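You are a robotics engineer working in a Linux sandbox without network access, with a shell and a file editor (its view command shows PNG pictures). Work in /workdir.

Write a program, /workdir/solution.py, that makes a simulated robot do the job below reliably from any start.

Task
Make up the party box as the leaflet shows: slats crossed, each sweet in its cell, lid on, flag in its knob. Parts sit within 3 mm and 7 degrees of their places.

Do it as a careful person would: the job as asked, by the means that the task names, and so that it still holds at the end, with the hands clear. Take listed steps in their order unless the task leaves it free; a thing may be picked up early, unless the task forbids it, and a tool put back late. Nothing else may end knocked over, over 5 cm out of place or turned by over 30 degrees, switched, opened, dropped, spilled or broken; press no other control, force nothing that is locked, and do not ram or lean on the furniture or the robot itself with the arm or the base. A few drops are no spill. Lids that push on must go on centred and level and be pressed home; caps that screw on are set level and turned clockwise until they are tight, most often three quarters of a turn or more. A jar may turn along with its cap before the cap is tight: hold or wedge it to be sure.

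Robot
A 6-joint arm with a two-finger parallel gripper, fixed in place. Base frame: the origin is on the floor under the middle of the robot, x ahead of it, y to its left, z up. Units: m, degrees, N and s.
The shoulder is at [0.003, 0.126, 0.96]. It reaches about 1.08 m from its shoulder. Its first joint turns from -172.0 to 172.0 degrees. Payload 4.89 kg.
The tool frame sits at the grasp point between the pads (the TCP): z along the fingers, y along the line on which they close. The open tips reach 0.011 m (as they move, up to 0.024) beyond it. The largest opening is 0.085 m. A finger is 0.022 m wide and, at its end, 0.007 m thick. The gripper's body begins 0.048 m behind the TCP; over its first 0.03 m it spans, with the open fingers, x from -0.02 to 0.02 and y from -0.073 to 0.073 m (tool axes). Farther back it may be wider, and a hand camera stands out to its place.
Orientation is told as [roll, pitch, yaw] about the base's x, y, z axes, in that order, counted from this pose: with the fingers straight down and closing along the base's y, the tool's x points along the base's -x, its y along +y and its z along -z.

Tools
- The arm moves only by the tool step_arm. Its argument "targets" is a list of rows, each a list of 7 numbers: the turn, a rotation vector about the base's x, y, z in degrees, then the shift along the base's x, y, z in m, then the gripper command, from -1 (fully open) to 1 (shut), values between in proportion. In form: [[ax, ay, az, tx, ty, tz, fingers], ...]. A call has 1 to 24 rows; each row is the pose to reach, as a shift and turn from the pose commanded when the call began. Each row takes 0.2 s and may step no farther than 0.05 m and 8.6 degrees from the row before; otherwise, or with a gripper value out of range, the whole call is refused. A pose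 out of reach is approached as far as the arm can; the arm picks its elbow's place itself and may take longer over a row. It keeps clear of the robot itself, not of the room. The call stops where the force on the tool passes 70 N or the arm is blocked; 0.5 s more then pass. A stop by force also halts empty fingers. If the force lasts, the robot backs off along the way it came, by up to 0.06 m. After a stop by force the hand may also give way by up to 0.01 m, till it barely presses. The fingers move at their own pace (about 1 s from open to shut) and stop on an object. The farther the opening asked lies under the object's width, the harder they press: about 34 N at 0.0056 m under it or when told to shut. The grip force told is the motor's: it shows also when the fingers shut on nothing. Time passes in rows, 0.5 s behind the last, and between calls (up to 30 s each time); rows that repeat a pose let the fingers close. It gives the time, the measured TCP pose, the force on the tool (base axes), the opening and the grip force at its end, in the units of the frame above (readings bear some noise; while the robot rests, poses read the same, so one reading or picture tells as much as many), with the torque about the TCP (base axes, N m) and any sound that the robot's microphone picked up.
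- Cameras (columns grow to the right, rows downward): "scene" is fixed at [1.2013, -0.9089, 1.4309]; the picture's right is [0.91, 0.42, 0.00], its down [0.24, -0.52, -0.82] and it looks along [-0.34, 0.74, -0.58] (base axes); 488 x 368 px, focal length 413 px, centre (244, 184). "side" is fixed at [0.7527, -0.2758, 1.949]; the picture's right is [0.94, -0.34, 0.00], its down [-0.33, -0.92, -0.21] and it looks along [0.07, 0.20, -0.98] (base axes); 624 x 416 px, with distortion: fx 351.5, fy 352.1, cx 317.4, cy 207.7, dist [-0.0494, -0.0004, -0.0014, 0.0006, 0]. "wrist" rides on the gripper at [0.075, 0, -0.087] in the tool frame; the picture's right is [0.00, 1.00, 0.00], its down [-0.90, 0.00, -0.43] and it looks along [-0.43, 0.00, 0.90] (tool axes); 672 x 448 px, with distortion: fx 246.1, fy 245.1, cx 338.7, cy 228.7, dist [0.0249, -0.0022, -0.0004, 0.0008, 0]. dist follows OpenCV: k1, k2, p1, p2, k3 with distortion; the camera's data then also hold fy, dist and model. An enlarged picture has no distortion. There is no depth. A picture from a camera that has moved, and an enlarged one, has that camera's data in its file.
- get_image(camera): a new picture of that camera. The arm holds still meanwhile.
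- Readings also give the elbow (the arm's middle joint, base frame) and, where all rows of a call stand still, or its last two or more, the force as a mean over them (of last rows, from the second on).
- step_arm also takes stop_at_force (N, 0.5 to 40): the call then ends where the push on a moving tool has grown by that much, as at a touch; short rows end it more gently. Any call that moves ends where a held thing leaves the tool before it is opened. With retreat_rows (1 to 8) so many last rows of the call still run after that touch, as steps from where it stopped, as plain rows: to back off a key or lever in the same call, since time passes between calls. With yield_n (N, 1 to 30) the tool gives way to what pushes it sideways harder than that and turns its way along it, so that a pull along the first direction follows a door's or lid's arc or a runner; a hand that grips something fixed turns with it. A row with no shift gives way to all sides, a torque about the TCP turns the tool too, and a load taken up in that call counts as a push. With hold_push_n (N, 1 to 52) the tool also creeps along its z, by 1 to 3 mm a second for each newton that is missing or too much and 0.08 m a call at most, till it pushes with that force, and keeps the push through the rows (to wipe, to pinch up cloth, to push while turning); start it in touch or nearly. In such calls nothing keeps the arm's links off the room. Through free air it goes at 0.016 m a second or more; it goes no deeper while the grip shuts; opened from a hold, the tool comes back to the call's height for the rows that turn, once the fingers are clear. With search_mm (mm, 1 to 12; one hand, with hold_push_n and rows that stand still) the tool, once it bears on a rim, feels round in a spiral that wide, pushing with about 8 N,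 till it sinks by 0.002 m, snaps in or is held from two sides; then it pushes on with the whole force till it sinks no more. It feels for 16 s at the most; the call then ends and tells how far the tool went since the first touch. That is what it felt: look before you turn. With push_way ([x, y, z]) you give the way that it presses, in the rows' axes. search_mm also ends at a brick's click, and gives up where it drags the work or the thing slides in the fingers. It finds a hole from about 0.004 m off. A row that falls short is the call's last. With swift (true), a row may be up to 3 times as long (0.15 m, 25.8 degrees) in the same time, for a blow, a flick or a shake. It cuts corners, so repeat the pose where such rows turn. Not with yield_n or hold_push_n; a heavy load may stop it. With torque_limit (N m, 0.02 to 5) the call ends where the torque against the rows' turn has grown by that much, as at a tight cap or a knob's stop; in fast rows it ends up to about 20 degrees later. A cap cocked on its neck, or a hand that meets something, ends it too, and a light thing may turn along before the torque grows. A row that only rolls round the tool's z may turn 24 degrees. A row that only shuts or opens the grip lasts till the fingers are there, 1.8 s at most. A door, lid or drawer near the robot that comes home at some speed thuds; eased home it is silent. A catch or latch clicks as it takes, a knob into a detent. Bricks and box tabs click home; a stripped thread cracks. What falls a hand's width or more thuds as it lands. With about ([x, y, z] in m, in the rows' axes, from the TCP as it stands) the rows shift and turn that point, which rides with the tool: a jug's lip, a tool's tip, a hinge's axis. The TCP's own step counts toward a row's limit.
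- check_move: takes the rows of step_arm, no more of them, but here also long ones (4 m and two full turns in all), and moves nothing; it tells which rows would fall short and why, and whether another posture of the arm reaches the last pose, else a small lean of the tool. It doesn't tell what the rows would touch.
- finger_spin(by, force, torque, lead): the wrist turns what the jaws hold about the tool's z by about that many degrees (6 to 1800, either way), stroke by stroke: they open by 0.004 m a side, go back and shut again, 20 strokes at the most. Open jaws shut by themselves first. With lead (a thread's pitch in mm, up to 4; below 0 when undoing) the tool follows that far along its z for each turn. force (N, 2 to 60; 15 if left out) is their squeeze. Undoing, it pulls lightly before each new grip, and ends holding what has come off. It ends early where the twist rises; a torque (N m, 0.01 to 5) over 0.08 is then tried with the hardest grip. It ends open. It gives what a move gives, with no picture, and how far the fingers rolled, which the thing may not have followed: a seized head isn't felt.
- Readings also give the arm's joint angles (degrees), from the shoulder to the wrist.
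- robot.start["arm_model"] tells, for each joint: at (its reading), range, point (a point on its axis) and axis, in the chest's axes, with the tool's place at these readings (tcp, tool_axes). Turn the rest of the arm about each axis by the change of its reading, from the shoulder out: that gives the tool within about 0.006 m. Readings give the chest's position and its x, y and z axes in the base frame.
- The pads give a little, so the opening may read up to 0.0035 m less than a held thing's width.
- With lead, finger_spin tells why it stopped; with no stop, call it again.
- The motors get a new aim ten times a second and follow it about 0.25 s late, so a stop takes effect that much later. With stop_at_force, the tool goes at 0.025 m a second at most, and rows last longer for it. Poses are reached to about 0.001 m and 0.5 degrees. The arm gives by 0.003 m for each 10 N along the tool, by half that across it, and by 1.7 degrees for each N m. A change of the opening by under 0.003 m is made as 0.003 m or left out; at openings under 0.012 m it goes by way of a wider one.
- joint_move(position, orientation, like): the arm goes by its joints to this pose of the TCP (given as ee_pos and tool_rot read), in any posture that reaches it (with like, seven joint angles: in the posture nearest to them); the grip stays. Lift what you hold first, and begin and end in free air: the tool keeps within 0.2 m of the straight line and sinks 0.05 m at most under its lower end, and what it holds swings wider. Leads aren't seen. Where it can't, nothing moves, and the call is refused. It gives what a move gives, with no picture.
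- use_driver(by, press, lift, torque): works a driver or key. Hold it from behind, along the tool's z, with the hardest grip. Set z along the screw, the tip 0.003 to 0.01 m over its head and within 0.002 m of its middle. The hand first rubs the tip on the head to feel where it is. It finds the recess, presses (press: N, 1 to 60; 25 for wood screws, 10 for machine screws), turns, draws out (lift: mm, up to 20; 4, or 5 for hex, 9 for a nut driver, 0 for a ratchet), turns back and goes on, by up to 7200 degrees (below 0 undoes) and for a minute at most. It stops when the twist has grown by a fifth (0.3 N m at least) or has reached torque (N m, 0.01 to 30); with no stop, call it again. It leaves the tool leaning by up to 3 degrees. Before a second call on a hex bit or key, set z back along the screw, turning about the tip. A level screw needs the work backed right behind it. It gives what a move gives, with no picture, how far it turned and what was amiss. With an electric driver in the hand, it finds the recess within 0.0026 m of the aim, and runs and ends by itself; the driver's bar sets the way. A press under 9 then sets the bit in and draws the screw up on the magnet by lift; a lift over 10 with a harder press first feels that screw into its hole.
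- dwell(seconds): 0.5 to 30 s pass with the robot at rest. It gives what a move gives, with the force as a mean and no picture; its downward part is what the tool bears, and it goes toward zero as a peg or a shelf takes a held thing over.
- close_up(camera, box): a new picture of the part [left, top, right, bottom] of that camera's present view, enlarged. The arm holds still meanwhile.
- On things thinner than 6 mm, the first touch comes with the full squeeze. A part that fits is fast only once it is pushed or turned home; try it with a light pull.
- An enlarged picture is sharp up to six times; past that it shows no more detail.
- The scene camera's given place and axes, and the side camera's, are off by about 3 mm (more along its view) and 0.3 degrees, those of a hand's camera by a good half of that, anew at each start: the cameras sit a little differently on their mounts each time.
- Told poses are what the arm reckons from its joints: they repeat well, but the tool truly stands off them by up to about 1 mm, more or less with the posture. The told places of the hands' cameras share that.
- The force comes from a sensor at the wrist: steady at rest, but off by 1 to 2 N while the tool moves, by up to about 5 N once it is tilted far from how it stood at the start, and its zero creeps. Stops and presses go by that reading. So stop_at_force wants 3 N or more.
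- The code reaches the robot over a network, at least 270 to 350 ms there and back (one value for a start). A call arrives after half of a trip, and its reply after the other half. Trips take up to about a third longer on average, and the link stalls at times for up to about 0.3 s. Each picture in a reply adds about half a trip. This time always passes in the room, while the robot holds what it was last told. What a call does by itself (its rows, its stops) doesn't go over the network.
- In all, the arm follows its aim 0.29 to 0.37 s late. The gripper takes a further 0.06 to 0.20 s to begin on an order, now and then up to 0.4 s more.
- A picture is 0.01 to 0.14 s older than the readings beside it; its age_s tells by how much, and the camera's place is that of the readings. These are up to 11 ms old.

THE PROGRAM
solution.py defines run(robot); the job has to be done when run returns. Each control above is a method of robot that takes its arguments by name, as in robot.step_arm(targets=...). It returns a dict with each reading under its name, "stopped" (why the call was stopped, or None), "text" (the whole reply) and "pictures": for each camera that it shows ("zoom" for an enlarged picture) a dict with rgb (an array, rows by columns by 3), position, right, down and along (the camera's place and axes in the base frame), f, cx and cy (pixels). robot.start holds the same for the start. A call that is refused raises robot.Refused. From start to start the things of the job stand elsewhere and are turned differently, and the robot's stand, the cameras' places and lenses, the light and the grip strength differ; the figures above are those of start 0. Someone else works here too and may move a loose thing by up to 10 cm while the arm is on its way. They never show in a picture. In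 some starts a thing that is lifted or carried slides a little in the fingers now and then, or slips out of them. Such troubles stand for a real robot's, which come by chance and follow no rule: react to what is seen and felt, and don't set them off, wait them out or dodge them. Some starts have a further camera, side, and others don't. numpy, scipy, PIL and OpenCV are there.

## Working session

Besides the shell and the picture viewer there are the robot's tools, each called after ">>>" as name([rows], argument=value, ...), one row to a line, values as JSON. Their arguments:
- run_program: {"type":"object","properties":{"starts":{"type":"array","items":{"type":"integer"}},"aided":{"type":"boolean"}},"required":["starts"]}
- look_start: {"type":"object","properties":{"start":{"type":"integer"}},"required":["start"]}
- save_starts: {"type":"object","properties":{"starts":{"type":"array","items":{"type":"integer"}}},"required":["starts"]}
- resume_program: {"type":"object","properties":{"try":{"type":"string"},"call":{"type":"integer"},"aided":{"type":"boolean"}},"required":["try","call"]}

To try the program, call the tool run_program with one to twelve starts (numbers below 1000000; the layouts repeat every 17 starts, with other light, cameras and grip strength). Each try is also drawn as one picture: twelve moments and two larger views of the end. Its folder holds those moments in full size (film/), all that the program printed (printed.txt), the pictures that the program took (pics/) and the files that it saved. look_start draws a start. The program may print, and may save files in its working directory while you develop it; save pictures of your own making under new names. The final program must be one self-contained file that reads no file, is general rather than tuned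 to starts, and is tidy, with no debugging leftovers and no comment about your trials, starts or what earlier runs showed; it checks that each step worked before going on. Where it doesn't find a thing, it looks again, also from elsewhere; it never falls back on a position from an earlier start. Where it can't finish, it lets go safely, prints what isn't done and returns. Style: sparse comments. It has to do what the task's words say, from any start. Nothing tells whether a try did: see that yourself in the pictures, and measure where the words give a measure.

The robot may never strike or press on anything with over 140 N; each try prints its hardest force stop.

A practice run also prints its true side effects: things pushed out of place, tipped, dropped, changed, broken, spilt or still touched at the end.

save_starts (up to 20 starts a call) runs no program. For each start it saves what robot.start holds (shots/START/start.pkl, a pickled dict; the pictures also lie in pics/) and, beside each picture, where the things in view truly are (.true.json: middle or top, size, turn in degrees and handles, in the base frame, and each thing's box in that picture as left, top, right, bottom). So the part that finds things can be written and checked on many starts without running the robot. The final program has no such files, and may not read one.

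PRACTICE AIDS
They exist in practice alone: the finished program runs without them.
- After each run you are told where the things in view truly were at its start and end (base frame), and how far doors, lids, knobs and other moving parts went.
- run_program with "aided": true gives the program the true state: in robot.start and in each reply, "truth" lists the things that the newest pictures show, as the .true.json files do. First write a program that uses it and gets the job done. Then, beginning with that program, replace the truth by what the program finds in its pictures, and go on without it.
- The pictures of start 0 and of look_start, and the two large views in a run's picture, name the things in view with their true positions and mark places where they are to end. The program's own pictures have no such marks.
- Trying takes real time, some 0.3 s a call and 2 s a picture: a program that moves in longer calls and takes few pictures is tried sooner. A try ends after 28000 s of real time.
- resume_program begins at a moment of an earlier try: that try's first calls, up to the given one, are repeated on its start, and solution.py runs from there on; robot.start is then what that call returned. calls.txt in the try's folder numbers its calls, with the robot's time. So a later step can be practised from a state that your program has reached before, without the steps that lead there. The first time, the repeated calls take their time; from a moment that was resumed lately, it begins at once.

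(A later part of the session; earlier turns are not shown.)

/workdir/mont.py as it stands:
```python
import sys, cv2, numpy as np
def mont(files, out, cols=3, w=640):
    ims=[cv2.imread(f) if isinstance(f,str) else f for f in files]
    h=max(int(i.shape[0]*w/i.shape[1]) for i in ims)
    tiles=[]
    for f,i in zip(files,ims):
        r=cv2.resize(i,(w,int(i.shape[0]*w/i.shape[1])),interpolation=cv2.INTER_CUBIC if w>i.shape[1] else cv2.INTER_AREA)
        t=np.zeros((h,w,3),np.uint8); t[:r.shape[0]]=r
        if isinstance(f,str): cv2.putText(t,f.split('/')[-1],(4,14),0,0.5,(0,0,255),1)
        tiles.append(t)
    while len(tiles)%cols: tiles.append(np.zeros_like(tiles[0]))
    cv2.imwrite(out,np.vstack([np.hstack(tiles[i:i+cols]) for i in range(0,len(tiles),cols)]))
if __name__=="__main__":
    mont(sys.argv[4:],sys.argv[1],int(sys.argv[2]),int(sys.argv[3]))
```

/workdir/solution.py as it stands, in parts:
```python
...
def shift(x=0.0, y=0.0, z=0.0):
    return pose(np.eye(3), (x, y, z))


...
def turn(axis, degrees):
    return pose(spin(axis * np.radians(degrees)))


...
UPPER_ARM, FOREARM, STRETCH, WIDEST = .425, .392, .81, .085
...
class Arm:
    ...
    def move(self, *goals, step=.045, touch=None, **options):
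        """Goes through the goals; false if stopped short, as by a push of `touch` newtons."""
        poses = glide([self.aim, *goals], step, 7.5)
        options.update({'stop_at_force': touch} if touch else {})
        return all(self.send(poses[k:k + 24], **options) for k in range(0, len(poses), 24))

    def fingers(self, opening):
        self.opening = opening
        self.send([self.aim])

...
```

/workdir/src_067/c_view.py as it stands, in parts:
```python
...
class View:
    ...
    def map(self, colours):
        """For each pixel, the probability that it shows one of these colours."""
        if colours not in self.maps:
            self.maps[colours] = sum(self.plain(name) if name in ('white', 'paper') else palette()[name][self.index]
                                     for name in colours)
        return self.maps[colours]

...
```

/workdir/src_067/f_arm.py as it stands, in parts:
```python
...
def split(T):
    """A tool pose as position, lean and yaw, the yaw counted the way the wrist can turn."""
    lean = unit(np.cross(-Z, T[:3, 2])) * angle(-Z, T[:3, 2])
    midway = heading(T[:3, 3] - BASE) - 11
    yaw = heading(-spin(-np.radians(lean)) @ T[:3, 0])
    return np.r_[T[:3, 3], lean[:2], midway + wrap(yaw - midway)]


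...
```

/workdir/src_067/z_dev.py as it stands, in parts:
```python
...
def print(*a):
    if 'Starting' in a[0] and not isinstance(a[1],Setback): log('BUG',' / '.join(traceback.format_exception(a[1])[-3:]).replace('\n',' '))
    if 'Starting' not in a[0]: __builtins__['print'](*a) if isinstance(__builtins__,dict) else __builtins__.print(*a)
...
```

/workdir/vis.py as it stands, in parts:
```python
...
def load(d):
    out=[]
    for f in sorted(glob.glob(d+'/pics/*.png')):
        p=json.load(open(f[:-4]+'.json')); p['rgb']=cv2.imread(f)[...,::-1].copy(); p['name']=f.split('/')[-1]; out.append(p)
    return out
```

View /workdir/runs/067_start210/film.png

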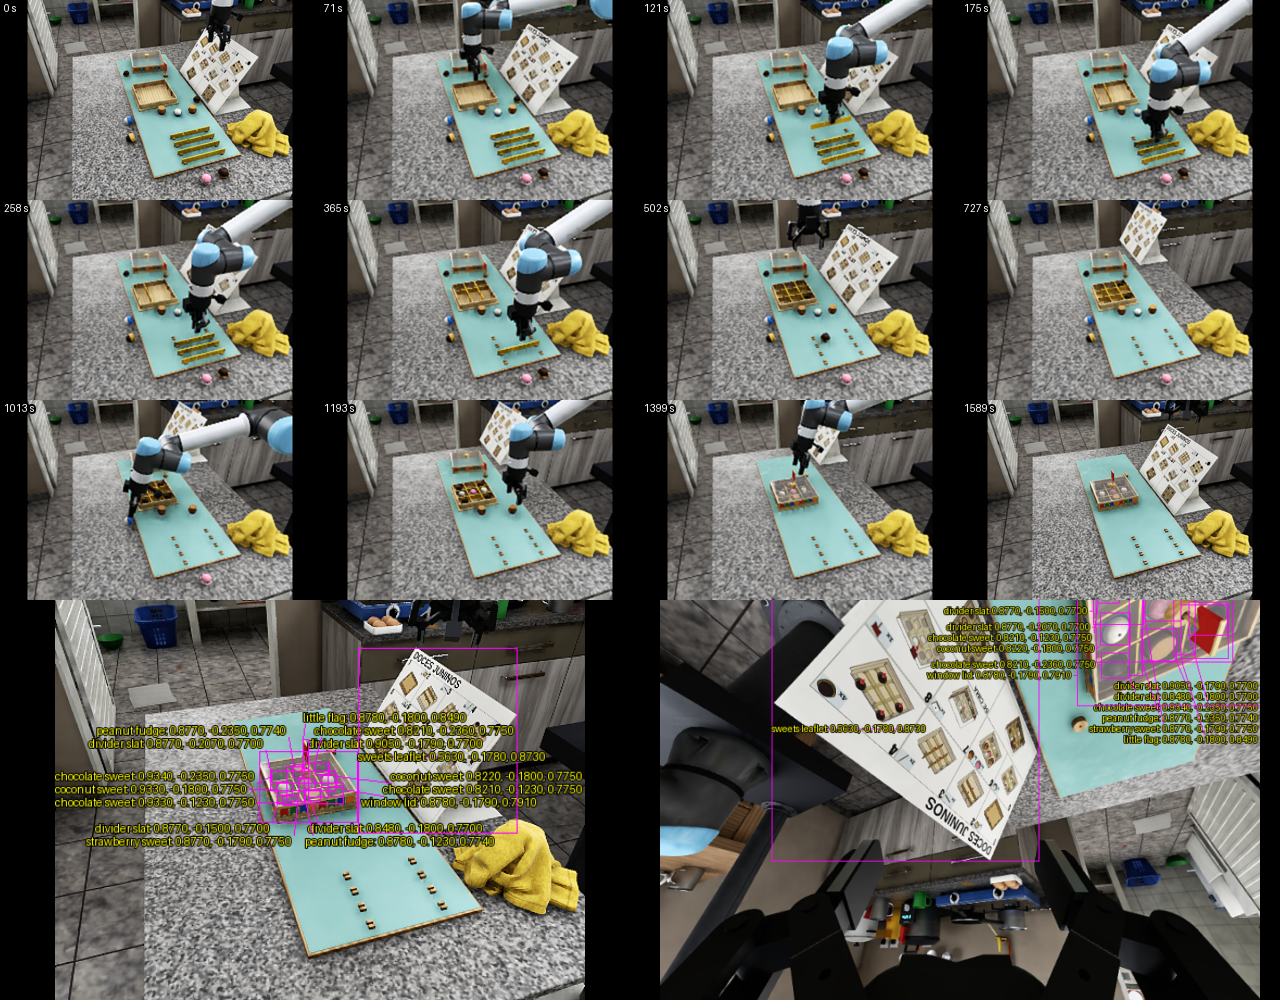

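>>> run_program(starts=[205,207,209,211,213,217])

```text
start 205: the program ran to its end; ended at 1387 s after 546 calls; force stops 0; side effects: none; picture: runs/068_start205/film.png
truly, at the start (base frame, m): divider slat middle [0.76, 0.115, 0.764], turned -180.0 degrees; divider slat middle [0.76, 0.155, 0.764], turned -180.0 degrees; divider slat middle [0.76, 0.195, 0.764], turned -180.0 degrees; divider slat middle [0.76, 0.235, 0.764], turned -180.0 degrees; chocolate sweet middle [0.981, 0.054, 0.757], turned -83.0 degrees; chocolate sweet middle [0.747, 0.308, 0.757], turned 112.0 degrees; chocolate sweet middle [0.682, -0.086, 0.769], turned 13.0 degrees; chocolate sweet middle [0.815, -0.327, 0.769], turned -124.0 degrees; coconut sweet middle [0.975, -0.101, 0.757], turned 178.0 degrees; coconut sweet middle [0.766, 0.028, 0.769], turned 95.0 degrees; peanut fudge middle [0.83, -0.032, 0.768], turned 71.0 degrees; peanut fudge middle [0.68, 0.045, 0.768], turned 90.0 degrees; strawberry sweet middle [0.661, -0.02, 0.769], turned -3.0 degrees; window lid middle [0.797, -0.508, 0.785], turned 29.0 degrees; little flag middle [0.71, -0.342, 0.794], turned 90.0 degrees; yellow t-shirt middle [0.512, 0.196, 0.772], its own corners (two of the hem, then the upper outer ends) [[0.591, 0.2, 0.741], [0.519, 0.192, 0.741], [0.463, 0.294, 0.741], [0.567, 0.119, 0.741]], the middle of its top edge [0.428, 0.219, 0.745], 20% lying open
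truly, at the end (base frame, m): divider slat middle [0.798, -0.178, 0.77], turned -90.0 degrees; divider slat middle [0.856, -0.178, 0.77], turned -90.0 degrees; divider slat middle [0.827, -0.207, 0.77], turned 179.0 degrees; divider slat middle [0.827, -0.15, 0.77], turned 180.0 degrees; chocolate sweet middle [0.883, -0.234, 0.775], turned -79.0 degrees; chocolate sweet middle [0.771, -0.234, 0.775], turned 131.0 degrees; chocolate sweet middle [0.771, -0.123, 0.775], turned 4.0 degrees; chocolate sweet middle [0.884, -0.123, 0.775], turned -122.0 degrees; coconut sweet middle [0.771, -0.177, 0.775], turned -175.0 degrees; coconut sweet middle [0.883, -0.178, 0.775], turned 11.0 degrees; peanut fudge middle [0.827, -0.235, 0.774], turned 117.0 degrees; peanut fudge middle [0.828, -0.122, 0.774], turned 70.0 degrees; strawberry sweet middle [0.827, -0.178, 0.775], turned -18.0 degrees; window lid middle [0.827, -0.177, 0.791], turned 0.0 degrees; little flag middle [0.826, -0.178, 0.849], turned 90.0 degrees; sweets box middle [0.827, -0.178, 0.768], turned 90.0 degrees
Starting over from what is there: the chocolate is not where it was
Starting over from what is there: it slipped out of the fingers
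The party box is made up.

start 207: the program ran to its end; ended at 1108 s after 462 calls; force stops 0; side effects: none; picture: runs/068_start207/film.png
truly, at the start (base frame, m): divider slat middle [0.76, 0.165, 0.764], turned -180.0 degrees; divider slat middle [0.76, 0.205, 0.764], turned -180.0 degrees; divider slat middle [0.76, 0.245, 0.764], turned -180.0 degrees; divider slat middle [0.76, 0.285, 0.764], turned -180.0 degrees; chocolate sweet middle [0.76, -0.262, 0.769], turned -98.0 degrees; chocolate sweet middle [0.749, 0.349, 0.757], turned 173.0 degrees; chocolate sweet middle [0.68, 0.025, 0.769], turned 90.0 degrees; chocolate sweet middle [0.891, 0.018, 0.769], turned -47.0 degrees; coconut sweet middle [0.97, 0.053, 0.757], turned 156.0 degrees; coconut sweet middle [0.75, 0.025, 0.769], turned 90.0 degrees; peanut fudge middle [0.82, 0.025, 0.768], turned 90.0 degrees; peanut fudge middle [0.647, 0.107, 0.768], turned 126.0 degrees; strawberry sweet middle [0.75, 0.095, 0.769], turned 90.0 degrees; window lid middle [0.834, -0.464, 0.785], turned 64.0 degrees; little flag middle [0.71, -0.292, 0.794], turned 90.0 degrees; sweets leaflet middle [0.51, -0.13, 0.873], turned 90.0 degrees
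truly, at the end (base frame, m): divider slat middle [0.855, -0.129, 0.77], turned 90.0 degrees; divider slat middle [0.798, -0.129, 0.77], turned -90.0 degrees; divider slat middle [0.827, -0.157, 0.77], turned 180.0 degrees; divider slat middle [0.826, -0.101, 0.77], turned 180.0 degrees; chocolate sweet middle [0.77, -0.073, 0.775], turned -67.0 degrees; chocolate sweet middle [0.883, -0.184, 0.775], turned 158.0 degrees; chocolate sweet middle [0.884, -0.073, 0.775], turned 95.0 degrees; chocolate sweet middle [0.771, -0.185, 0.775], turned -10.0 degrees; coconut sweet middle [0.772, -0.129, 0.775], turned 163.0 degrees; coconut sweet middle [0.884, -0.129, 0.775], turned 25.0 degrees; peanut fudge middle [0.828, -0.184, 0.774], turned 124.0 degrees; peanut fudge middle [0.827, -0.073, 0.774], turned 123.0 degrees; strawberry sweet middle [0.826, -0.129, 0.775], turned 76.0 degrees; window lid middle [0.828, -0.128, 0.791], turned 90.0 degrees; little flag middle [0.828, -0.129, 0.849], turned 90.0 degrees; sweets box middle [0.827, -0.129, 0.768], turned 90.0 degrees
Starting over from what is there: the chocolate is not where it was
The party box is made up.

start 209: the program ran to its end; ended at 1657 s after 622 calls; force stops 0; side effects: sweets morango0 broken; picture: runs/068_start209/film.png
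truly, at the start (base frame, m): divider slat middle [0.71, 0.065, 0.764], turned 180.0 degrees; divider slat middle [0.71, 0.105, 0.764], turned 180.0 degrees; divider slat middle [0.71, 0.145, 0.764], turned 180.0 degrees; divider slat middle [0.71, 0.185, 0.764], turned 180.0 degrees; chocolate sweet middle [0.918, -0.014, 0.757], turned -20.0 degrees; chocolate sweet middle [0.761, -0.055, 0.769], turned -63.0 degrees; chocolate sweet middle [0.678, -0.055, 0.769], turned 1.0 degrees; chocolate sweet middle [0.944, -0.27, 0.756], turned -58.0 degrees; coconut sweet middle [0.936, -0.152, 0.756], turned -147.0 degrees; coconut sweet middle [0.625, -0.154, 0.769], turned 163.0 degrees; peanut fudge middle [0.72, 0.006, 0.768], turned 2.0 degrees; peanut fudge middle [0.642, 0.026, 0.768], turned -92.0 degrees; strawberry sweet middle [0.705, 0.259, 0.757], turned -140.0 degrees; window lid middle [0.738, -0.585, 0.785], turned 2.0 degrees; little flag middle [0.66, -0.393, 0.794], turned 90.0 degrees; sweets leaflet middle [0.457, -0.215, 0.873], turned 90.0 degrees
truly, at the end (base frame, m): divider slat middle [0.805, -0.232, 0.77], turned -90.0 degrees; divider slat middle [0.748, -0.232, 0.77], turned 90.0 degrees; divider slat middle [0.777, -0.26, 0.77], turned -180.0 degrees; divider slat middle [0.777, -0.203, 0.77], turned -180.0 degrees; chocolate sweet middle [0.832, -0.176, 0.775], turned -20.0 degrees; chocolate sweet middle [0.833, -0.288, 0.775], turned -101.0 degrees; chocolate sweet middle [0.72, -0.287, 0.775], turned 169.0 degrees; chocolate sweet middle [0.721, -0.175, 0.775], turned -47.0 degrees; coconut sweet middle [0.721, -0.232, 0.775], turned 21.0 degrees; coconut sweet middle [0.833, -0.232, 0.775], turned 158.0 degrees; peanut fudge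 middle [0.776, -0.176, 0.774], turned 11.0 degrees; peanut fudge middle [0.777, -0.288, 0.774], turned -124.0 degrees; strawberry sweet middle [0.776, -0.232, 0.775], turned -123.0 degrees; window lid middle [0.777, -0.231, 0.791], turned 0.0 degrees; little flag middle [0.777, -0.232, 0.849], turned 90.0 degrees; sweets box middle [0.777, -0.232, 0.768], turned 90.0 degrees
Starting over from what is there: it slipped out of the fingers
Starting over from what is there: the chocolate is not where it was
Starting over from what is there: it slipped out of the fingers
The party box is made up.

start 211: the program ran to its end; ended at 988 s after 412 calls; force stops 0; side effects: none; picture: runs/068_start211/film.png
truly, at the start (base frame, m): divider slat middle [0.81, 0.165, 0.764], turned -180.0 degrees; divider slat middle [0.81, 0.205, 0.764], turned -180.0 degrees; divider slat middle [0.81, 0.245, 0.764], turned -180.0 degrees; divider slat middle [0.81, 0.285, 0.764], turned -180.0 degrees; chocolate sweet middle [1.018, 0.051, 0.757], turned -169.0 degrees; chocolate sweet middle [0.825, 0.08, 0.769], turned -103.0 degrees; chocolate sweet middle [0.749, 0.012, 0.769], turned 110.0 degrees; chocolate sweet middle [0.951, -0.369, 0.769], turned -61.0 degrees; coconut sweet middle [1.039, -0.079, 0.757], turned 134.0 degrees; coconut sweet middle [0.806, 0.01, 0.769], turned -97.0 degrees; peanut fudge middle [0.87, 0.025, 0.768], turned 90.0 degrees; peanut fudge middle [0.749, 0.333, 0.756], turned 12.0 degrees; strawberry sweet middle [0.852, 0.328, 0.757], turned -1.0 degrees; window lid middle [0.766, -0.497, 0.785], turned -69.0 degrees; little flag middle [0.76, -0.292, 0.794], turned 90.0 degrees; sweets leaflet middle [0.56, -0.13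, 0.873], turned 90.0 degrees
truly, at the end (base frame, m): divider slat middle [0.904, -0.128, 0.77], turned -90.0 degrees; divider slat middle [0.846, -0.128, 0.77], turned -90.0 degrees; divider slat middle [0.875, -0.1, 0.77], turned 180.0 degrees; divider slat middle [0.875, -0.157, 0.77], turned 180.0 degrees; chocolate sweet middle [0.931, -0.185, 0.775], turned -163.0 degrees; chocolate sweet middle [0.819, -0.072, 0.775], turned -94.0 degrees; chocolate sweet middle [0.931, -0.072, 0.775], turned 77.0 degrees; chocolate sweet middle [0.819, -0.185, 0.775], turned -124.0 degrees; coconut sweet middle [0.819, -0.129, 0.775], turned 48.0 degrees; coconut sweet middle [0.931, -0.129, 0.775], turned -138.0 degrees; peanut fudge middle [0.875, -0.185, 0.774], turned 101.0 degrees; peanut fudge middle [0.876, -0.073, 0.774], turned 3.0 degrees; strawberry sweet middle [0.876, -0.128, 0.775], turned -1.0 degrees; window lid middle [0.876, -0.128, 0.791], turned -90.0 degrees; little flag middle [0.876, -0.129, 0.849], turned 90.0 degrees; sweets box middle [0.875, -0.129, 0.768], turned 90.0 degrees
The party box is made up.

start 213: the program ran to its end; ended at 1055 s after 434 calls; force stops 0; side effects: none; picture: runs/068_start213/film.png
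truly, at the start (base frame, m): divider slat middle [0.81, 0.165, 0.764], turned -180.0 degrees; divider slat middle [0.81, 0.205, 0.764], turned -180.0 degrees; divider slat middle [0.81, 0.245, 0.764], turned -180.0 degrees; divider slat middle [0.81, 0.285, 0.764], turned -180.0 degrees; chocolate sweet middle [0.973, 0.029, 0.769], turned -57.0 degrees; chocolate sweet middle [0.87, 0.095, 0.769], turned 90.0 degrees; chocolate sweet middle [0.732, -0.01, 0.769], turned -39.0 degrees; chocolate sweet middle [1.034, -0.091, 0.757], turned -115.0 degrees; coconut sweet middle [1.029, 0.1, 0.757], turned 96.0 degrees; coconut sweet middle [0.8, 0.025, 0.769], turned 90.0 degrees; peanut fudge middle [0.872, 0.01, 0.768], turned -109.0 degrees; peanut fudge middle [0.716, 0.11, 0.768], turned 44.0 degrees; strawberry sweet middle [0.8, 0.095, 0.769], turned 90.0 degrees; window lid middle [0.831, -0.47, 0.785], turned 90.0 degrees; little flag middle [0.76, -0.292, 0.794], turned 90.0 degrees; sweets leaflet middle [0.56, -0.13, 0.873], turned 90.0 degrees
truly, at the end (base frame, m): divider slat middle [0.848, -0.13, 0.77], turned -90.0 degrees; divider slat middle [0.905, -0.13, 0.77], turned 90.0 degrees; divider slat middle [0.877, -0.102, 0.77], turned 180.0 degrees; divider slat middle [0.877, -0.158, 0.77], turned 180.0 degrees; chocolate sweet middle [0.933, -0.186, 0.775], turned -99.0 degrees; chocolate sweet middle [0.934, -0.074, 0.775], turned 63.0 degrees; chocolate sweet middle [0.821, -0.186, 0.775], turned -17.0 degrees; chocolate sweet middle [0.821, -0.073, 0.775], turned -36.0 degrees; coconut sweet middle [0.821, -0.13, 0.775], turned -3.0 degrees; coconut sweet middle [0.933, -0.13, 0.775], turned 79.0 degrees; peanut fudge middle [0.877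, -0.186, 0.774], turned -108.0 degrees; peanut fudge middle [0.878, -0.075, 0.774], turned 43.0 degrees; strawberry sweet middle [0.877, -0.13, 0.775], turned 51.0 degrees; window lid middle [0.877, -0.13, 0.791], turned 90.0 degrees; little flag middle [0.877, -0.129, 0.849], turned 90.0 degrees; sweets box middle [0.877, -0.13, 0.768], turned 90.0 degrees
The party box is made up.

start 217: the program ran to its end; ended at 1214 s after 502 calls; force stops 0; side effects: none; picture: runs/068_start217/film.png
truly, at the start (base frame, m): divider slat middle [0.86, 0.215, 0.764], turned 180.0 degrees; divider slat middle [0.86, 0.255, 0.764], turned 180.0 degrees; divider slat middle [0.86, 0.295, 0.764], turned 180.0 degrees; divider slat middle [0.86, 0.335, 0.764], turned 180.0 degrees; chocolate sweet middle [1.047, 0.089, 0.769], turned 86.0 degrees; chocolate sweet middle [0.92, 0.145, 0.769], turned 90.0 degrees; chocolate sweet middle [0.786, -0.001, 0.769], turned 46.0 degrees; chocolate sweet middle [1.094, -0.216, 0.756], turned -89.0 degrees; coconut sweet middle [0.981, 0.082, 0.769], turned -89.0 degrees; coconut sweet middle [0.784, 0.087, 0.769], turned -79.0 degrees; peanut fudge middle [0.899, 0.058, 0.768], turned 2.0 degrees; peanut fudge middle [0.749, 0.171, 0.768], turned -94.0 degrees; strawberry sweet middle [0.788, 0.396, 0.757], turned -29.0 degrees; window lid middle [0.878, -0.418, 0.785], turned -78.0 degrees; little flag middle [0.81, -0.243, 0.794], turned 90.0 degrees; yellow t-shirt middle [0.612, 0.296, 0.772], its own corners (two of the hem, then the upper outer ends) [[0.691, 0.3, 0.741], [0.619, 0.292, 0.741], [0.563, 0.394, 0.741], [0.667, 0.219, 0.741]], the middle of its top edge [0.528, 0.319, 0.745], 20%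 lying open
truly, at the end (base frame, m): divider slat middle [0.9, -0.078, 0.77], turned -90.0 degrees; divider slat middle [0.956, -0.078, 0.77], turned 90.0 degrees; divider slat middle [0.928, -0.106, 0.77], turned 180.0 degrees; divider slat middle [0.928, -0.05, 0.77], turned 180.0 degrees; chocolate sweet middle [0.984, -0.022, 0.775], turned 91.0 degrees; chocolate sweet middle [0.871, -0.023, 0.775], turned 109.0 degrees; chocolate sweet middle [0.872, -0.134, 0.775], turned -6.0 degrees; chocolate sweet middle [0.983, -0.135, 0.775], turned 28.0 degrees; coconut sweet middle [0.984, -0.078, 0.775], turned -111.0 degrees; coconut sweet middle [0.872, -0.078, 0.775], turned -78.0 degrees; peanut fudge middle [0.928, -0.135, 0.774], turned 10.0 degrees; peanut fudge middle [0.928, -0.022, 0.774], turned -172.0 degrees; strawberry sweet middle [0.928, -0.078, 0.775], turned -37.0 degrees; window lid middle [0.928, -0.078, 0.791], turned 0.0 degrees; little flag middle [0.927, -0.076, 0.849], turned 90.0 degrees; sweets leaflet middle [0.604, -0.093, 0.873], turned 90.0 degrees
Starting over from what is there: the strawberry has moved
The party box is made up.
```

```bash
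cd /workdir; cat > t57.py <<'EOF'
from dv import *
d=sys.argv[1]
calls=[l.split() for l in open(f'runs/{d}/calls.txt')]; calls=[(int(l[0]),float(l[1])) for l in calls if l[0].isdigit() and l[-1] in('get_image','close_up')]
fs=sorted(glob.glob(f"runs/{d}/pics/*.json"),key=lambda f:int(f.split('/')[-1].split('_')[0])); fs=[f for f in fs if '/000_' not in f]
fs=fs[len(fs)-len(calls):]
out=[]
for (c,t),f in zip(calls,fs):
    p=json.load(open(f)); p['rgb']=cv2.imread(f[:-5]+'.png')[...,::-1].copy(); v=View(p); m=v.map(('pink',))>.6
    n,lab,st,cen=cv2.connectedComponentsWithStats(m.astype(np.uint8))
    if n>1:
        k=1+np.argmax(st[1:,4])
        if st[k,4]>600: out.append((c,t,f[:-5]+'.png',st[k,4],cen[k].round(),np.round(p['position'],3)))
for o in out: print(o[0],o[1],o[2].split('/')[-1],*o[3:])
EOF
python t57.py 068_start209; head -3 runs/068_start209/calls.txt
```

```text
37 116.6 049_wrist.png 1966 [611. 214.] [0.636 0.066 0.927]
55 159.1 071_wrist.png 2013 [212.  19.] [0.749 0.171 0.956]
58 167.2 075_wrist.png 710 [416. 324.] [0.674 0.04  0.955]
60 173.2 077_wrist.png 1796 [554. 217.] [0.636 0.105 0.928]
78 214.9 099_wrist.png 820 [344. 279.] [0.71  0.11  0.954]
81 223.0 103_wrist.png 1673 [334. 113.] [0.711 0.26  0.954]
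83 229.5 105_wrist.png 1554 [441. 216.] [0.636 0.185 0.927]
101 270.1 126_wrist.png 2033 [251.  81.] [0.75  0.213 0.955]
104 278.7 130_wrist.png 807 [402. 296.] [0.675 0.082 0.954]
106 284.0 132_wrist.png 1717 [497. 216.] [0.637 0.145 0.927]
139 359.8 169_wrist.png 636 [657.  65.] [ 0.556 -0.146  1.169]
236 623.0 275_wrist.png 611 [445. 403.] [ 0.826 -0.044  0.93 ]
348 957.4 395_wrist.png 678 [447. 392.] [ 0.826 -0.024  0.928]
426 1193.1 477_wrist.png 958 [559. 335.] [ 0.789 -0.014  0.929]
428 1197.3 479_wrist.png 1473 [608. 318.] [ 0.777 -0.011  0.92 ]
447 1238.0 499_wrist.png 1504 [342. 229.] [0.772 0.297 0.916]
450 1246.5 502_wrist.png 1564 [341. 229.] [0.641 0.222 0.915]
452 1251.6 504_wrist.png 1652 [340. 233.] [0.634 0.279 0.909]
472 1280.9 525_wrist.png 2596 [343. 277.] [0.634 0.278 0.926]
474 1285.7 527_wrist.png 2151 [344. 275.] [ 0.703 -0.232  0.926]
482 1299.7 535_wrist.png 1103 [340. 216.] [ 0.702 -0.232  0.959]
485 1308.2 538_wrist.png 1097 [341. 217.] [ 0.853 -0.232  0.959]
506 1355.6 560_wrist.png 948 [341. 247.] [ 0.778 -0.336  0.96 ]
509 1363.8 563_wrist.png 1270 [340. 183.] [ 0.778 -0.185  0.96 ]
522 1393.0 576_wrist.png 2245 [342. 149.] [ 0.777 -0.251  0.925]
530 1408.1 584_wrist.png 1278 [341. 182.] [ 0.778 -0.28   0.959]
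533 1416.7 588_wrist.png 920 [339. 247.] [ 0.778 -0.129  0.959]
535 1420.7 590_wrist.png 683 [340. 223.] [ 0.858 -0.094  0.898]
538 1429.2 593_wrist.png 863 [341. 220.] [ 0.698 -0.369  0.898]
568 1518.9 624_wrist.png 682 [339. 223.] [ 0.858 -0.094  0.898]
571 1527.4 627_wrist.png 820 [341. 220.] [ 0.698 -0.37   0.898]
573 1532.7 629_wrist.png 840 [341. 219.] [ 0.698 -0.369  0.898]
576 1541.3 632_wrist.png 698 [341. 224.] [ 0.857 -0.094  0.898]
589 1573.9 646_wrist.png 725 [340. 213.] [ 0.712 -0.27   0.969]
600 1600.4 657_wrist.png 1728 [19. 25.] [ 0.777 -0.394  0.94 ]
1 1.1 s step_arm
2 1.4 s get_image
3 6.2 s step_arm
```

```bash
cd /workdir; sed -n '452,480p' runs/068_start209/calls.txt | awk '{printf "%s:%s:%s ",$1,$2,substr($4,1,1)}'; python - <<'EOF'
import cv2,numpy as np
ims=[cv2.resize(cv2.imread(f'runs/068_start209/pics/{n}_wrist.png')[150:370,230:450],None,fx=1.5,fy=1.5,interpolation=cv2.INTER_CUBIC) for n in (499,504,525,527,535,538)]
cv2.imwrite('v/a.png',np.vstack([np.hstack(ims[:3]),np.hstack(ims[3:])]))
EOF
```

```text
452:1251.6:g 453:1253.0:s 454:1255.4:s 455:1256.8:s 456:1258.1:s 457:1259.5:s 458:1260.9:s 459:1262.3:s 460:1263.6:s 461:1265.0:s 462:1267.0:s 463:1268.4:s 464:1270.0:s 465:1271.3:s 466:1272.7:s 467:1274.1:s 468:1275.5:s 469:1276.8:s 470:1278.2:s 471:1280.5:s 472:1280.9:g 473:1285.3:s 474:1285.7:g 475:1288.1:s 476:1290.9:s 477:1292.3:s 478:1293.8:s 479:1295.2:s 480:1297.1:s 
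```

View /workdir/v/a.png

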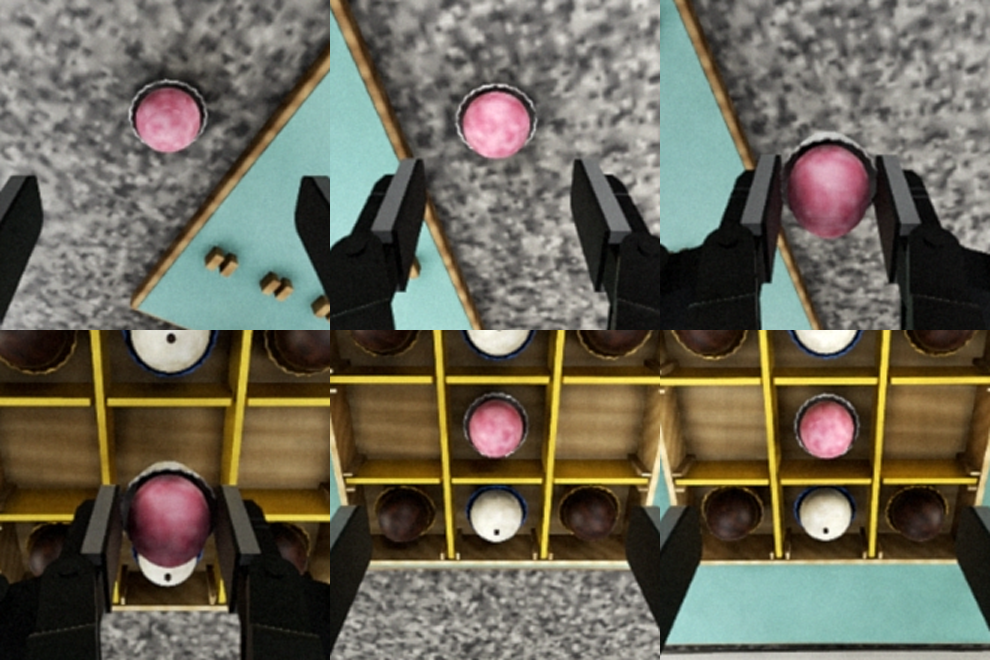

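```bash
cd /workdir; grep -h -B8 " lift " runs/066*/log.txt | grep "lift\|fing\|STOP" | cut -c1-60 | tr '\n' ';'; cat src/[a-y]_*.py > solution.py; cat >> solution.py <<'EOF'
def run(robot):
    arm=Arm(robot); print(arm.width, robot.start['ee_pos'])
    for under in np.arange(.0013, .008, .0004)[:8]:
        for w in (.04,.037-under):
            arm.opening=w; r=robot.step_arm(targets=[[0,0,0,0,0,0,1-2*w/WIDEST]]); print('%.4f'%w,r['grip_width'],r['grip_force'],r['ft_force'],r['time_s'],r['stopped'])
    r=robot.dwell(seconds=2); print(r['grip_width'],r['grip_force'])
EOF
```

```text
[371]  fing 0.0000 0.0029 35.7;[372] STOP stopped in row 6: the held thing left the tool; t;[372] SETBACK in lift it slipped out of the fingers [];[442]  fing 0.0000 0.0029 36.0;[443] STOP stopped in row 6: the held thing left the tool; t;[443] SETBACK in lift it slipped out of the fingers [];[929]  fing 0.0260 0.0294 19.5;[950]  lift 0.0355 1.5;[132]  fing 0.0320 0.0364 8.0;[133] STOP stopped in row 6: the held thing left the tool; t;[133] SETBACK in lift it slipped out of the fingers [];[308]  fing 0.0260 0.0287 5.4;[327]  lift 0.036 1.1;[367]  fing 0.0260 0.03 14.1;[389]  lift 0.036 1.2;[63]  fing 0.0000 0.0028 37.8;[64] STOP stopped in row 6: the held thing left the tool; th;[64] SETBACK in lift it slipped out of the fingers [];[311]  fing 0.0260 0.028 8.5;[333]  fing 0.0349 0.0356 2.4;[335]  lift 0.0356 2.5;[319]  fing 0.0260 0.0304 11.5;[339] STOP stopped in row 1: the held thing left the tool; t;[345]  fing 0.0341 0.0349 2.1;[347]  lift 0.0349 1.9;[388]  fing 0.0260 0.0304 10.2;[408]  fing 0.0353 0.0364 1.9;[410]  lift 0.0364 0.9;
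```

>>> resume_program(try="068_start209", call=454)

```text
start 209: the program ran to its end; ended at 1281 s after 17 calls; force stops 0; side effects: sweets morango0 broken; sweets morango0 is still touched; picture: runs/069_start209/film.png
truly, at the start (base frame, m): divider slat middle [0.71, 0.065, 0.764], turned 180.0 degrees; divider slat middle [0.71, 0.105, 0.764], turned 180.0 degrees; divider slat middle [0.71, 0.145, 0.764], turned 180.0 degrees; divider slat middle [0.71, 0.185, 0.764], turned 180.0 degrees; chocolate sweet middle [0.918, -0.014, 0.757], turned -20.0 degrees; chocolate sweet middle [0.761, -0.055, 0.769], turned -63.0 degrees; chocolate sweet middle [0.678, -0.055, 0.769], turned 1.0 degrees; chocolate sweet middle [0.944, -0.27, 0.756], turned -58.0 degrees; coconut sweet middle [0.936, -0.152, 0.756], turned -147.0 degrees; coconut sweet middle [0.625, -0.154, 0.769], turned 163.0 degrees; peanut fudge middle [0.72, 0.006, 0.768], turned 2.0 degrees; peanut fudge middle [0.642, 0.026, 0.768], turned -92.0 degrees; strawberry sweet middle [0.705, 0.259, 0.757], turned -140.0 degrees; window lid middle [0.738, -0.585, 0.785], turned 2.0 degrees; little flag middle [0.66, -0.393, 0.794], turned 90.0 degrees; sweets leaflet middle [0.457, -0.215, 0.873], turned 90.0 degrees
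truly, at the end (base frame, m): divider slat middle [0.805, -0.232, 0.77], turned -90.0 degrees; divider slat middle [0.748, -0.232, 0.77], turned 90.0 degrees; divider slat middle [0.777, -0.26, 0.77], turned -180.0 degrees; divider slat middle [0.777, -0.203, 0.77], turned -180.0 degrees; chocolate sweet middle [0.832, -0.176, 0.775], turned -20.0 degrees; chocolate sweet middle [0.833, -0.288, 0.775], turned -101.0 degrees; chocolate sweet middle [0.72, -0.287, 0.775], turned 169.0 degrees; chocolate sweet middle [0.721, -0.175, 0.775], turned -47.0 degrees; coconut sweet middle [0.721, -0.232, 0.775], turned 21.0 degrees; coconut sweet middle [0.832, -0.232, 0.775], turned 158.0 degrees; peanut fudge middle [0.72, 0.006, 0.768], turned 2.0 degrees; peanut fudge middle [0.642, 0.026, 0.768], turned -92.0 degrees; strawberry sweet middle [0.705, 0.259, 0.757], turned -139.0 degrees; window lid middle [0.738, -0.585, 0.785], turned 2.0 degrees; little flag middle [0.66, -0.394, 0.794], turned 90.0 degrees; yellow t-shirt middle [0.462, 0.146, 0.772], its own corners (two of the hem, then the upper outer ends) [[0.541, 0.15, 0.741], [0.469, 0.142, 0.741], [0.413, 0.244, 0.741], [0.517, 0.069, 0.741]], the middle of its top edge [0.378, 0.169, 0.745], 20% lying open
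0.0519 [0.7056, 0.2587, 0.7716]
0.0400 0.04 0.1 [0.3, 0.1, -0.6] 1256.8 None
0.0357 0.036 0.8 [0.0, 0.1, -0.5] 1258.1 None
0.0400 0.04 0.0 [0.1, -0.2, -0.6] 1259.5 None
0.0353 0.0357 1.4 [0.2, -0.2, -0.3] 1260.9 None
0.0400 0.0403 0.0 [0.5, -0.2, -0.7] 1262.2 None
0.0349 0.0357 0.9 [0.5, -0.4, -0.2] 1263.6 None
0.0400 0.0403 0.2 [0.3, 0.1, -0.5] 1265.0 None
0.0345 0.0345 0.2 [0.5, -0.1, -0.7] 1267.0 stopped in row 1: the held thing left the tool; the commanded pose is now the measured one
0.0400 0.0403 0.0 [0.4, -0.2, -0.5] 1268.4 None
0.0341 0.0345 0.0 [0.4, 0.0, -0.5] 1270.0 None
0.0400 0.0403 0.0 [0.5, -0.1, -0.4] 1271.3 None
0.0337 0.0336 0.3 [0.3, 0.1, -0.4] 1272.7 None
0.0400 0.0403 0.1 [0.2, -0.2, -0.5] 1274.1 None
0.0333 0.0336 0.1 [0.3, -0.1, -0.9] 1275.4 None
0.0400 0.0397 0.0 [0.5, -0.1, -0.5] 1276.8 None
0.0329 0.0331 0.9 [0.3, 0.0, -0.5] 1278.2 None
0.0331 1.1
```

```bash
cd /workdir; cat > probe.sh <<'EOF'
#!/bin/bash
cd /workdir; cat src/[a-y]_*.py > solution.py; cat >> solution.py <<EOP
def run(robot):
    def f(w,n=1):
        r=robot.step_arm(targets=[[0,0,0,0,0,0,1-2*w/WIDEST]]*n); print('%.4f'%w,r['grip_width'],r['grip_force'],'left' if r['stopped'] else '',end=' | ')
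    def d(s):
        r=robot.dwell(seconds=s); print('dwell',r['grip_width'],r['grip_force'],end=' | ')
    def T():
        r=robot.get_image(camera='wrist'); t=r['truth']; t=t['things'] if isinstance(t,dict) else t
        print([{k:v for k,v in o.items() if k not in('box','name')} for o in t if 'strawb' in o['name']])
    $1
EOP
EOF
chmod +x probe.sh; ./probe.sh "T(); f(.04); f(.0357); d(1); d(1); d(3); T(); f(.04); f(.0357); d(1); f(.04); f(.0357); d(1); f(.04); f(.0353); d(1); d(1); d(3); T(); f(.04); f(.0353); d(1); f(.04); f(.0357); d(1)"
```

```text
(no output)
```

>>> resume_program(try="068_start209", call=454, aided=true)

```text
start 209: the program ran to its end; ended at 1296 s after 25 calls; force stops 0; side effects: sweets morango0 is still touched; picture: runs/070_start209/film.png
truly, at the start (base frame, m): divider slat middle [0.71, 0.065, 0.764], turned 180.0 degrees; divider slat middle [0.71, 0.105, 0.764], turned 180.0 degrees; divider slat middle [0.71, 0.145, 0.764], turned 180.0 degrees; divider slat middle [0.71, 0.185, 0.764], turned 180.0 degrees; chocolate sweet middle [0.918, -0.014, 0.757], turned -20.0 degrees; chocolate sweet middle [0.761, -0.055, 0.769], turned -63.0 degrees; chocolate sweet middle [0.678, -0.055, 0.769], turned 1.0 degrees; chocolate sweet middle [0.944, -0.27, 0.756], turned -58.0 degrees; coconut sweet middle [0.936, -0.152, 0.756], turned -147.0 degrees; coconut sweet middle [0.625, -0.154, 0.769], turned 163.0 degrees; peanut fudge middle [0.72, 0.006, 0.768], turned 2.0 degrees; peanut fudge middle [0.642, 0.026, 0.768], turned -92.0 degrees; strawberry sweet middle [0.705, 0.259, 0.757], turned -140.0 degrees; window lid middle [0.738, -0.585, 0.785], turned 2.0 degrees; little flag middle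 [0.66, -0.393, 0.794], turned 90.0 degrees; sweets leaflet middle [0.457, -0.215, 0.873], turned 90.0 degrees
truly, at the end (base frame, m): divider slat middle [0.805, -0.232, 0.77], turned -90.0 degrees; divider slat middle [0.748, -0.232, 0.77], turned 90.0 degrees; divider slat middle [0.777, -0.26, 0.77], turned -180.0 degrees; divider slat middle [0.777, -0.203, 0.77], turned -180.0 degrees; chocolate sweet middle [0.832, -0.176, 0.775], turned -20.0 degrees; chocolate sweet middle [0.833, -0.288, 0.775], turned -101.0 degrees; chocolate sweet middle [0.72, -0.287, 0.775], turned 169.0 degrees; chocolate sweet middle [0.721, -0.175, 0.775], turned -47.0 degrees; coconut sweet middle [0.721, -0.232, 0.775], turned 21.0 degrees; coconut sweet middle [0.832, -0.232, 0.775], turned 158.0 degrees; peanut fudge middle [0.72, 0.006, 0.768], turned 2.0 degrees; peanut fudge middle [0.642, 0.026, 0.768], turned -92.0 degrees; strawberry sweet middle [0.705, 0.259, 0.757], turned -139.0 degrees; window lid middle [0.738, -0.585, 0.785], turned 2.0 degrees; little flag middle [0.66, -0.394, 0.794], turned 90.0 degrees; yellow t-shirt middle [0.462, 0.146, 0.772], its own corners (two of the hem, then the upper outer ends) [[0.541, 0.15, 0.741], [0.469, 0.142, 0.741], [0.413, 0.244, 0.741], [0.517, 0.069, 0.741]], the middle of its top edge [0.378, 0.169, 0.745], 20% lying open
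[{'centre': [0.705, 0.259, 0.757], 'size': [0.037, 0.037, 0.034], 'yaw': -140.0, 'tilt': 0, 'foot_top_z': [0.74, 0.774]}]
0.0400 0.04 0.1  | 0.0357 0.036 0.5  | dwell 0.036 0.1 | dwell 0.036 0.4 | dwell 0.036 0.3 | [{'centre': [0.705, 0.259, 0.757], 'size': [0.037, 0.037, 0.034], 'yaw': -139.0, 'tilt': 0, 'foot_top_z': [0.74, 0.774]}]
0.0400 0.04 0.1  | 0.0357 0.036 0.4  | dwell 0.036 0.3 | 0.0400 0.04 0.1  | 0.0357 0.0365 0.7  | dwell 0.0365 0.4 | 0.0400 0.04 0.1  | 0.0353 0.0357 1.6  | dwell 0.0357 1.3 | dwell 0.0357 1.4 | dwell 0.0357 1.3 | [{'centre': [0.705, 0.259, 0.757], 'size': [0.037, 0.037, 0.034], 'yaw': -139.0, 'tilt': 0, 'foot_top_z': [0.74, 0.774]}]
0.0400 0.0403 0.1  | 0.0353 0.036 0.3  | dwell 0.036 0.2 | 0.0400 0.0397 0.2  | 0.0357 0.036 0.5  | dwell 0.036 0.3 |
```

```bash
cd /workdir; ./probe.sh "f(.04); f(.0341); d(1); d(3); T(); f(.04); f(.0353); d(1); f(.04); f(.0349); d(1); f(.04); f(.0345); d(1)"
```

```text
(no output)
```

>>> resume_program(try="068_start209", call=454, aided=true)

```text
start 209: the program ran to its end; ended at 1278 s after 14 calls; force stops 0; side effects: sweets morango0 is still touched; picture: runs/071_start209/film.png
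truly, at the start (base frame, m): divider slat middle [0.71, 0.065, 0.764], turned 180.0 degrees; divider slat middle [0.71, 0.105, 0.764], turned 180.0 degrees; divider slat middle [0.71, 0.145, 0.764], turned 180.0 degrees; divider slat middle [0.71, 0.185, 0.764], turned 180.0 degrees; chocolate sweet middle [0.918, -0.014, 0.757], turned -20.0 degrees; chocolate sweet middle [0.761, -0.055, 0.769], turned -63.0 degrees; chocolate sweet middle [0.678, -0.055, 0.769], turned 1.0 degrees; chocolate sweet middle [0.944, -0.27, 0.756], turned -58.0 degrees; coconut sweet middle [0.936, -0.152, 0.756], turned -147.0 degrees; coconut sweet middle [0.625, -0.154, 0.769], turned 163.0 degrees; peanut fudge middle [0.72, 0.006, 0.768], turned 2.0 degrees; peanut fudge middle [0.642, 0.026, 0.768], turned -92.0 degrees; strawberry sweet middle [0.705, 0.259, 0.757], turned -140.0 degrees; window lid middle [0.738, -0.585, 0.785], turned 2.0 degrees; little flag middle [0.66, -0.393, 0.794], turned 90.0 degrees; sweets leaflet middle [0.457, -0.215, 0.873], turned 90.0 degrees
truly, at the end (base frame, m): divider slat middle [0.805, -0.232, 0.77], turned -90.0 degrees; divider slat middle [0.748, -0.232, 0.77], turned 90.0 degrees; divider slat middle [0.777, -0.26, 0.77], turned -180.0 degrees; divider slat middle [0.777, -0.203, 0.77], turned -180.0 degrees; chocolate sweet middle [0.832, -0.176, 0.775], turned -20.0 degrees; chocolate sweet middle [0.833, -0.288, 0.775], turned -101.0 degrees; chocolate sweet middle [0.72, -0.287, 0.775], turned 169.0 degrees; chocolate sweet middle [0.721, -0.175, 0.775], turned -47.0 degrees; coconut sweet middle [0.721, -0.232, 0.775], turned 21.0 degrees; coconut sweet middle [0.832, -0.232, 0.775], turned 158.0 degrees; peanut fudge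 middle [0.72, 0.006, 0.768], turned 2.0 degrees; peanut fudge middle [0.642, 0.026, 0.768], turned -92.0 degrees; strawberry sweet middle [0.705, 0.259, 0.757], turned -139.0 degrees; window lid middle [0.738, -0.585, 0.785], turned 2.0 degrees; little flag middle [0.66, -0.394, 0.794], turned 90.0 degrees; yellow t-shirt middle [0.462, 0.146, 0.772], its own corners (two of the hem, then the upper outer ends) [[0.541, 0.15, 0.741], [0.469, 0.142, 0.741], [0.413, 0.244, 0.741], [0.517, 0.069, 0.741]], the middle of its top edge [0.378, 0.169, 0.745], 20% lying open
0.0400 0.04 0.1  | 0.0341 0.0351 3.3  | dwell 0.0351 2.9 | dwell 0.0351 2.9 | [{'centre': [0.705, 0.259, 0.757], 'size': [0.037, 0.037, 0.034], 'yaw': -139.0, 'tilt': 0, 'foot_top_z': [0.74, 0.774]}]
0.0400 0.0409 0.0  | 0.0353 0.036 0.5  | dwell 0.036 0.8 | 0.0400 0.0397 0.1  | 0.0349 0.0357 1.5  | dwell 0.0357 1.0 | 0.0400 0.0403 0.1  | 0.0345 0.0351 2.2  | dwell 0.0351 2.0 |
```

```bash
cd /workdir; cat > probe2.sh <<'EOF'
#!/bin/bash
cd /workdir; cat src/[a-y]_*.py > solution.py; cat >> solution.py <<EOP
def run(robot):
    def f(w): return robot.step_arm(targets=[[0,0,0,0,0,0,1-2*w/WIDEST]])
    for a,b,n in $1:
        L=[]
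        for k in range(n):
            f(a); r=f(b); L.append((r['grip_width'],r['grip_force'],bool(r['stopped'])))
            if len(L)>2 and b<.0351 and max(x[1] for x in L[-3:])<.6: break
        L=np.array(L); print(a,b,len(L),'w %.4f sd %.4f'%(L[:,0].mean(),L[:,0].std()),'F %.1f sd %.1f'%(L[:,1].mean(),L[:,1].std()),'left',np.flatnonzero(L[:,2]),'first/last',L[:5,1],L[-5:,1])
        if len(L)<n: break
EOP
EOF
chmod +x probe2.sh; ./probe2.sh "[(.0385,.0353,40),(.04,.0353,40),(.0381,.0349,40),(.0377,.0345,40),(.04,.0349,40),(.04,.0345,40),(.04,.0341,40)]"
```

```text
(no output)
```

>>> resume_program(try="068_start209", call=454)

```text
start 209: the program ran to its end; ended at 1667 s after 248 calls; force stops 0; side effects: none; picture: runs/072_start209/film.png
truly, at the start (base frame, m): divider slat middle [0.71, 0.065, 0.764], turned 180.0 degrees; divider slat middle [0.71, 0.105, 0.764], turned 180.0 degrees; divider slat middle [0.71, 0.145, 0.764], turned 180.0 degrees; divider slat middle [0.71, 0.185, 0.764], turned 180.0 degrees; chocolate sweet middle [0.918, -0.014, 0.757], turned -20.0 degrees; chocolate sweet middle [0.761, -0.055, 0.769], turned -63.0 degrees; chocolate sweet middle [0.678, -0.055, 0.769], turned 1.0 degrees; chocolate sweet middle [0.944, -0.27, 0.756], turned -58.0 degrees; coconut sweet middle [0.936, -0.152, 0.756], turned -147.0 degrees; coconut sweet middle [0.625, -0.154, 0.769], turned 163.0 degrees; peanut fudge middle [0.72, 0.006, 0.768], turned 2.0 degrees; peanut fudge middle [0.642, 0.026, 0.768], turned -92.0 degrees; strawberry sweet middle [0.705, 0.259, 0.757], turned -140.0 degrees; window lid middle [0.738, -0.585, 0.785], turned 2.0 degrees; little flag middle [0.66, -0.393, 0.794], turned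 90.0 degrees; sweets leaflet middle [0.457, -0.215, 0.873], turned 90.0 degrees
truly, at the end (base frame, m): divider slat middle [0.805, -0.232, 0.77], turned -90.0 degrees; divider slat middle [0.748, -0.232, 0.77], turned 90.0 degrees; divider slat middle [0.777, -0.26, 0.77], turned -180.0 degrees; divider slat middle [0.777, -0.203, 0.77], turned -180.0 degrees; chocolate sweet middle [0.832, -0.176, 0.775], turned -20.0 degrees; chocolate sweet middle [0.833, -0.288, 0.775], turned -101.0 degrees; chocolate sweet middle [0.72, -0.287, 0.775], turned 169.0 degrees; chocolate sweet middle [0.721, -0.175, 0.775], turned -47.0 degrees; coconut sweet middle [0.721, -0.232, 0.775], turned 21.0 degrees; coconut sweet middle [0.832, -0.232, 0.775], turned 158.0 degrees; peanut fudge middle [0.72, 0.006, 0.768], turned 2.0 degrees; peanut fudge middle [0.642, 0.026, 0.768], turned -92.0 degrees; strawberry sweet middle [0.705, 0.259, 0.757], turned -139.0 degrees; window lid middle [0.738, -0.585, 0.785], turned 2.0 degrees; little flag middle [0.66, -0.394, 0.794], turned 90.0 degrees; yellow t-shirt middle [0.462, 0.146, 0.772], its own corners (two of the hem, then the upper outer ends) [[0.541, 0.15, 0.741], [0.469, 0.142, 0.741], [0.413, 0.244, 0.741], [0.517, 0.069, 0.741]], the middle of its top edge [0.378, 0.169, 0.745], 20% lying open
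0.0385 0.0353 40 w 0.0359 sd 0.0001 F 0.7 sd 0.5 left [] first/last [0.8 1.4 0.9 0.  0.1] [0.  0.3 1.2 0.7 0.4]
0.04 0.0353 40 w 0.0359 sd 0.0001 F 0.8 sd 0.4 left [] first/last [0.7 1.4 0.8 0.4 0.7] [0.7 0.3 1.4 0.5 0.6]
0.0381 0.0349 40 w 0.0355 sd 0.0003 F 1.2 sd 0.5 left [] first/last [1.3 0.8 0.6 1.8 1.6] [1.  1.8 1.1 0.3 1.8]
0.0377 0.0345 4 w 0.0347 sd 0.0003 F 0.9 sd 1.3 left [1] first/last [3.1 0.1 0.2 0.1] [3.1 0.1 0.2 0.1]
```

```bash
cd /workdir; cat src/[a-y]_*.py > solution.py; cat >> solution.py <<'EOF'
def run(robot):
    arm=Arm(robot); T0=arm.aim
    def where():
        t=robot.get_image(camera='wrist')['truth']; t=t['things'] if isinstance(t,dict) else t
        o=[o for o in t if 'strawb' in o['name']][0]; return np.round((np.array(o['centre'])-arm.T[:3,3])*1000).astype(int).tolist(),o['tilt']
    print(where())
    for w in (.0363,.036,.036,.036,.0357,.0357,.0357,.0357,.0353,.0353):
        arm.fingers(.04); arm.fingers(w); F=[arm.force,robot.dwell(seconds=.5)['grip_force']]
        arm.move(shift(0,0,.03)@T0,step=.01); a=where()
        if a[0][2]>-25: arm.move(shift(0,.2,.03)@T0@turn(Z,40),shift(0,0,.03)@T0)
        print(w,F,a,where(),end=' | '); arm.move(T0,step=.005,touch=3)
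    print()
    for k in range(12):
        arm.fingers(.0377); arm.fingers(.0345); print(arm.force,end=' ')
        if arm.force<.5: break
    for w in (.0341,.0337):
        print('\n',w,end=': ')
        for k in range(5): arm.fingers(w+.004); arm.fingers(w); print(arm.force,end=' ')
    arm.fingers(.05); arm.move(T0@turn(Z,90))
    for w in (.0357,.0353,.0349):
        print('\n90',w,end=': ')
        for k in range(3): arm.fingers(w+.004); arm.fingers(w); print(arm.force,end=' ')
    arm.fingers(.05)
EOF
```

```text
(no output)
```

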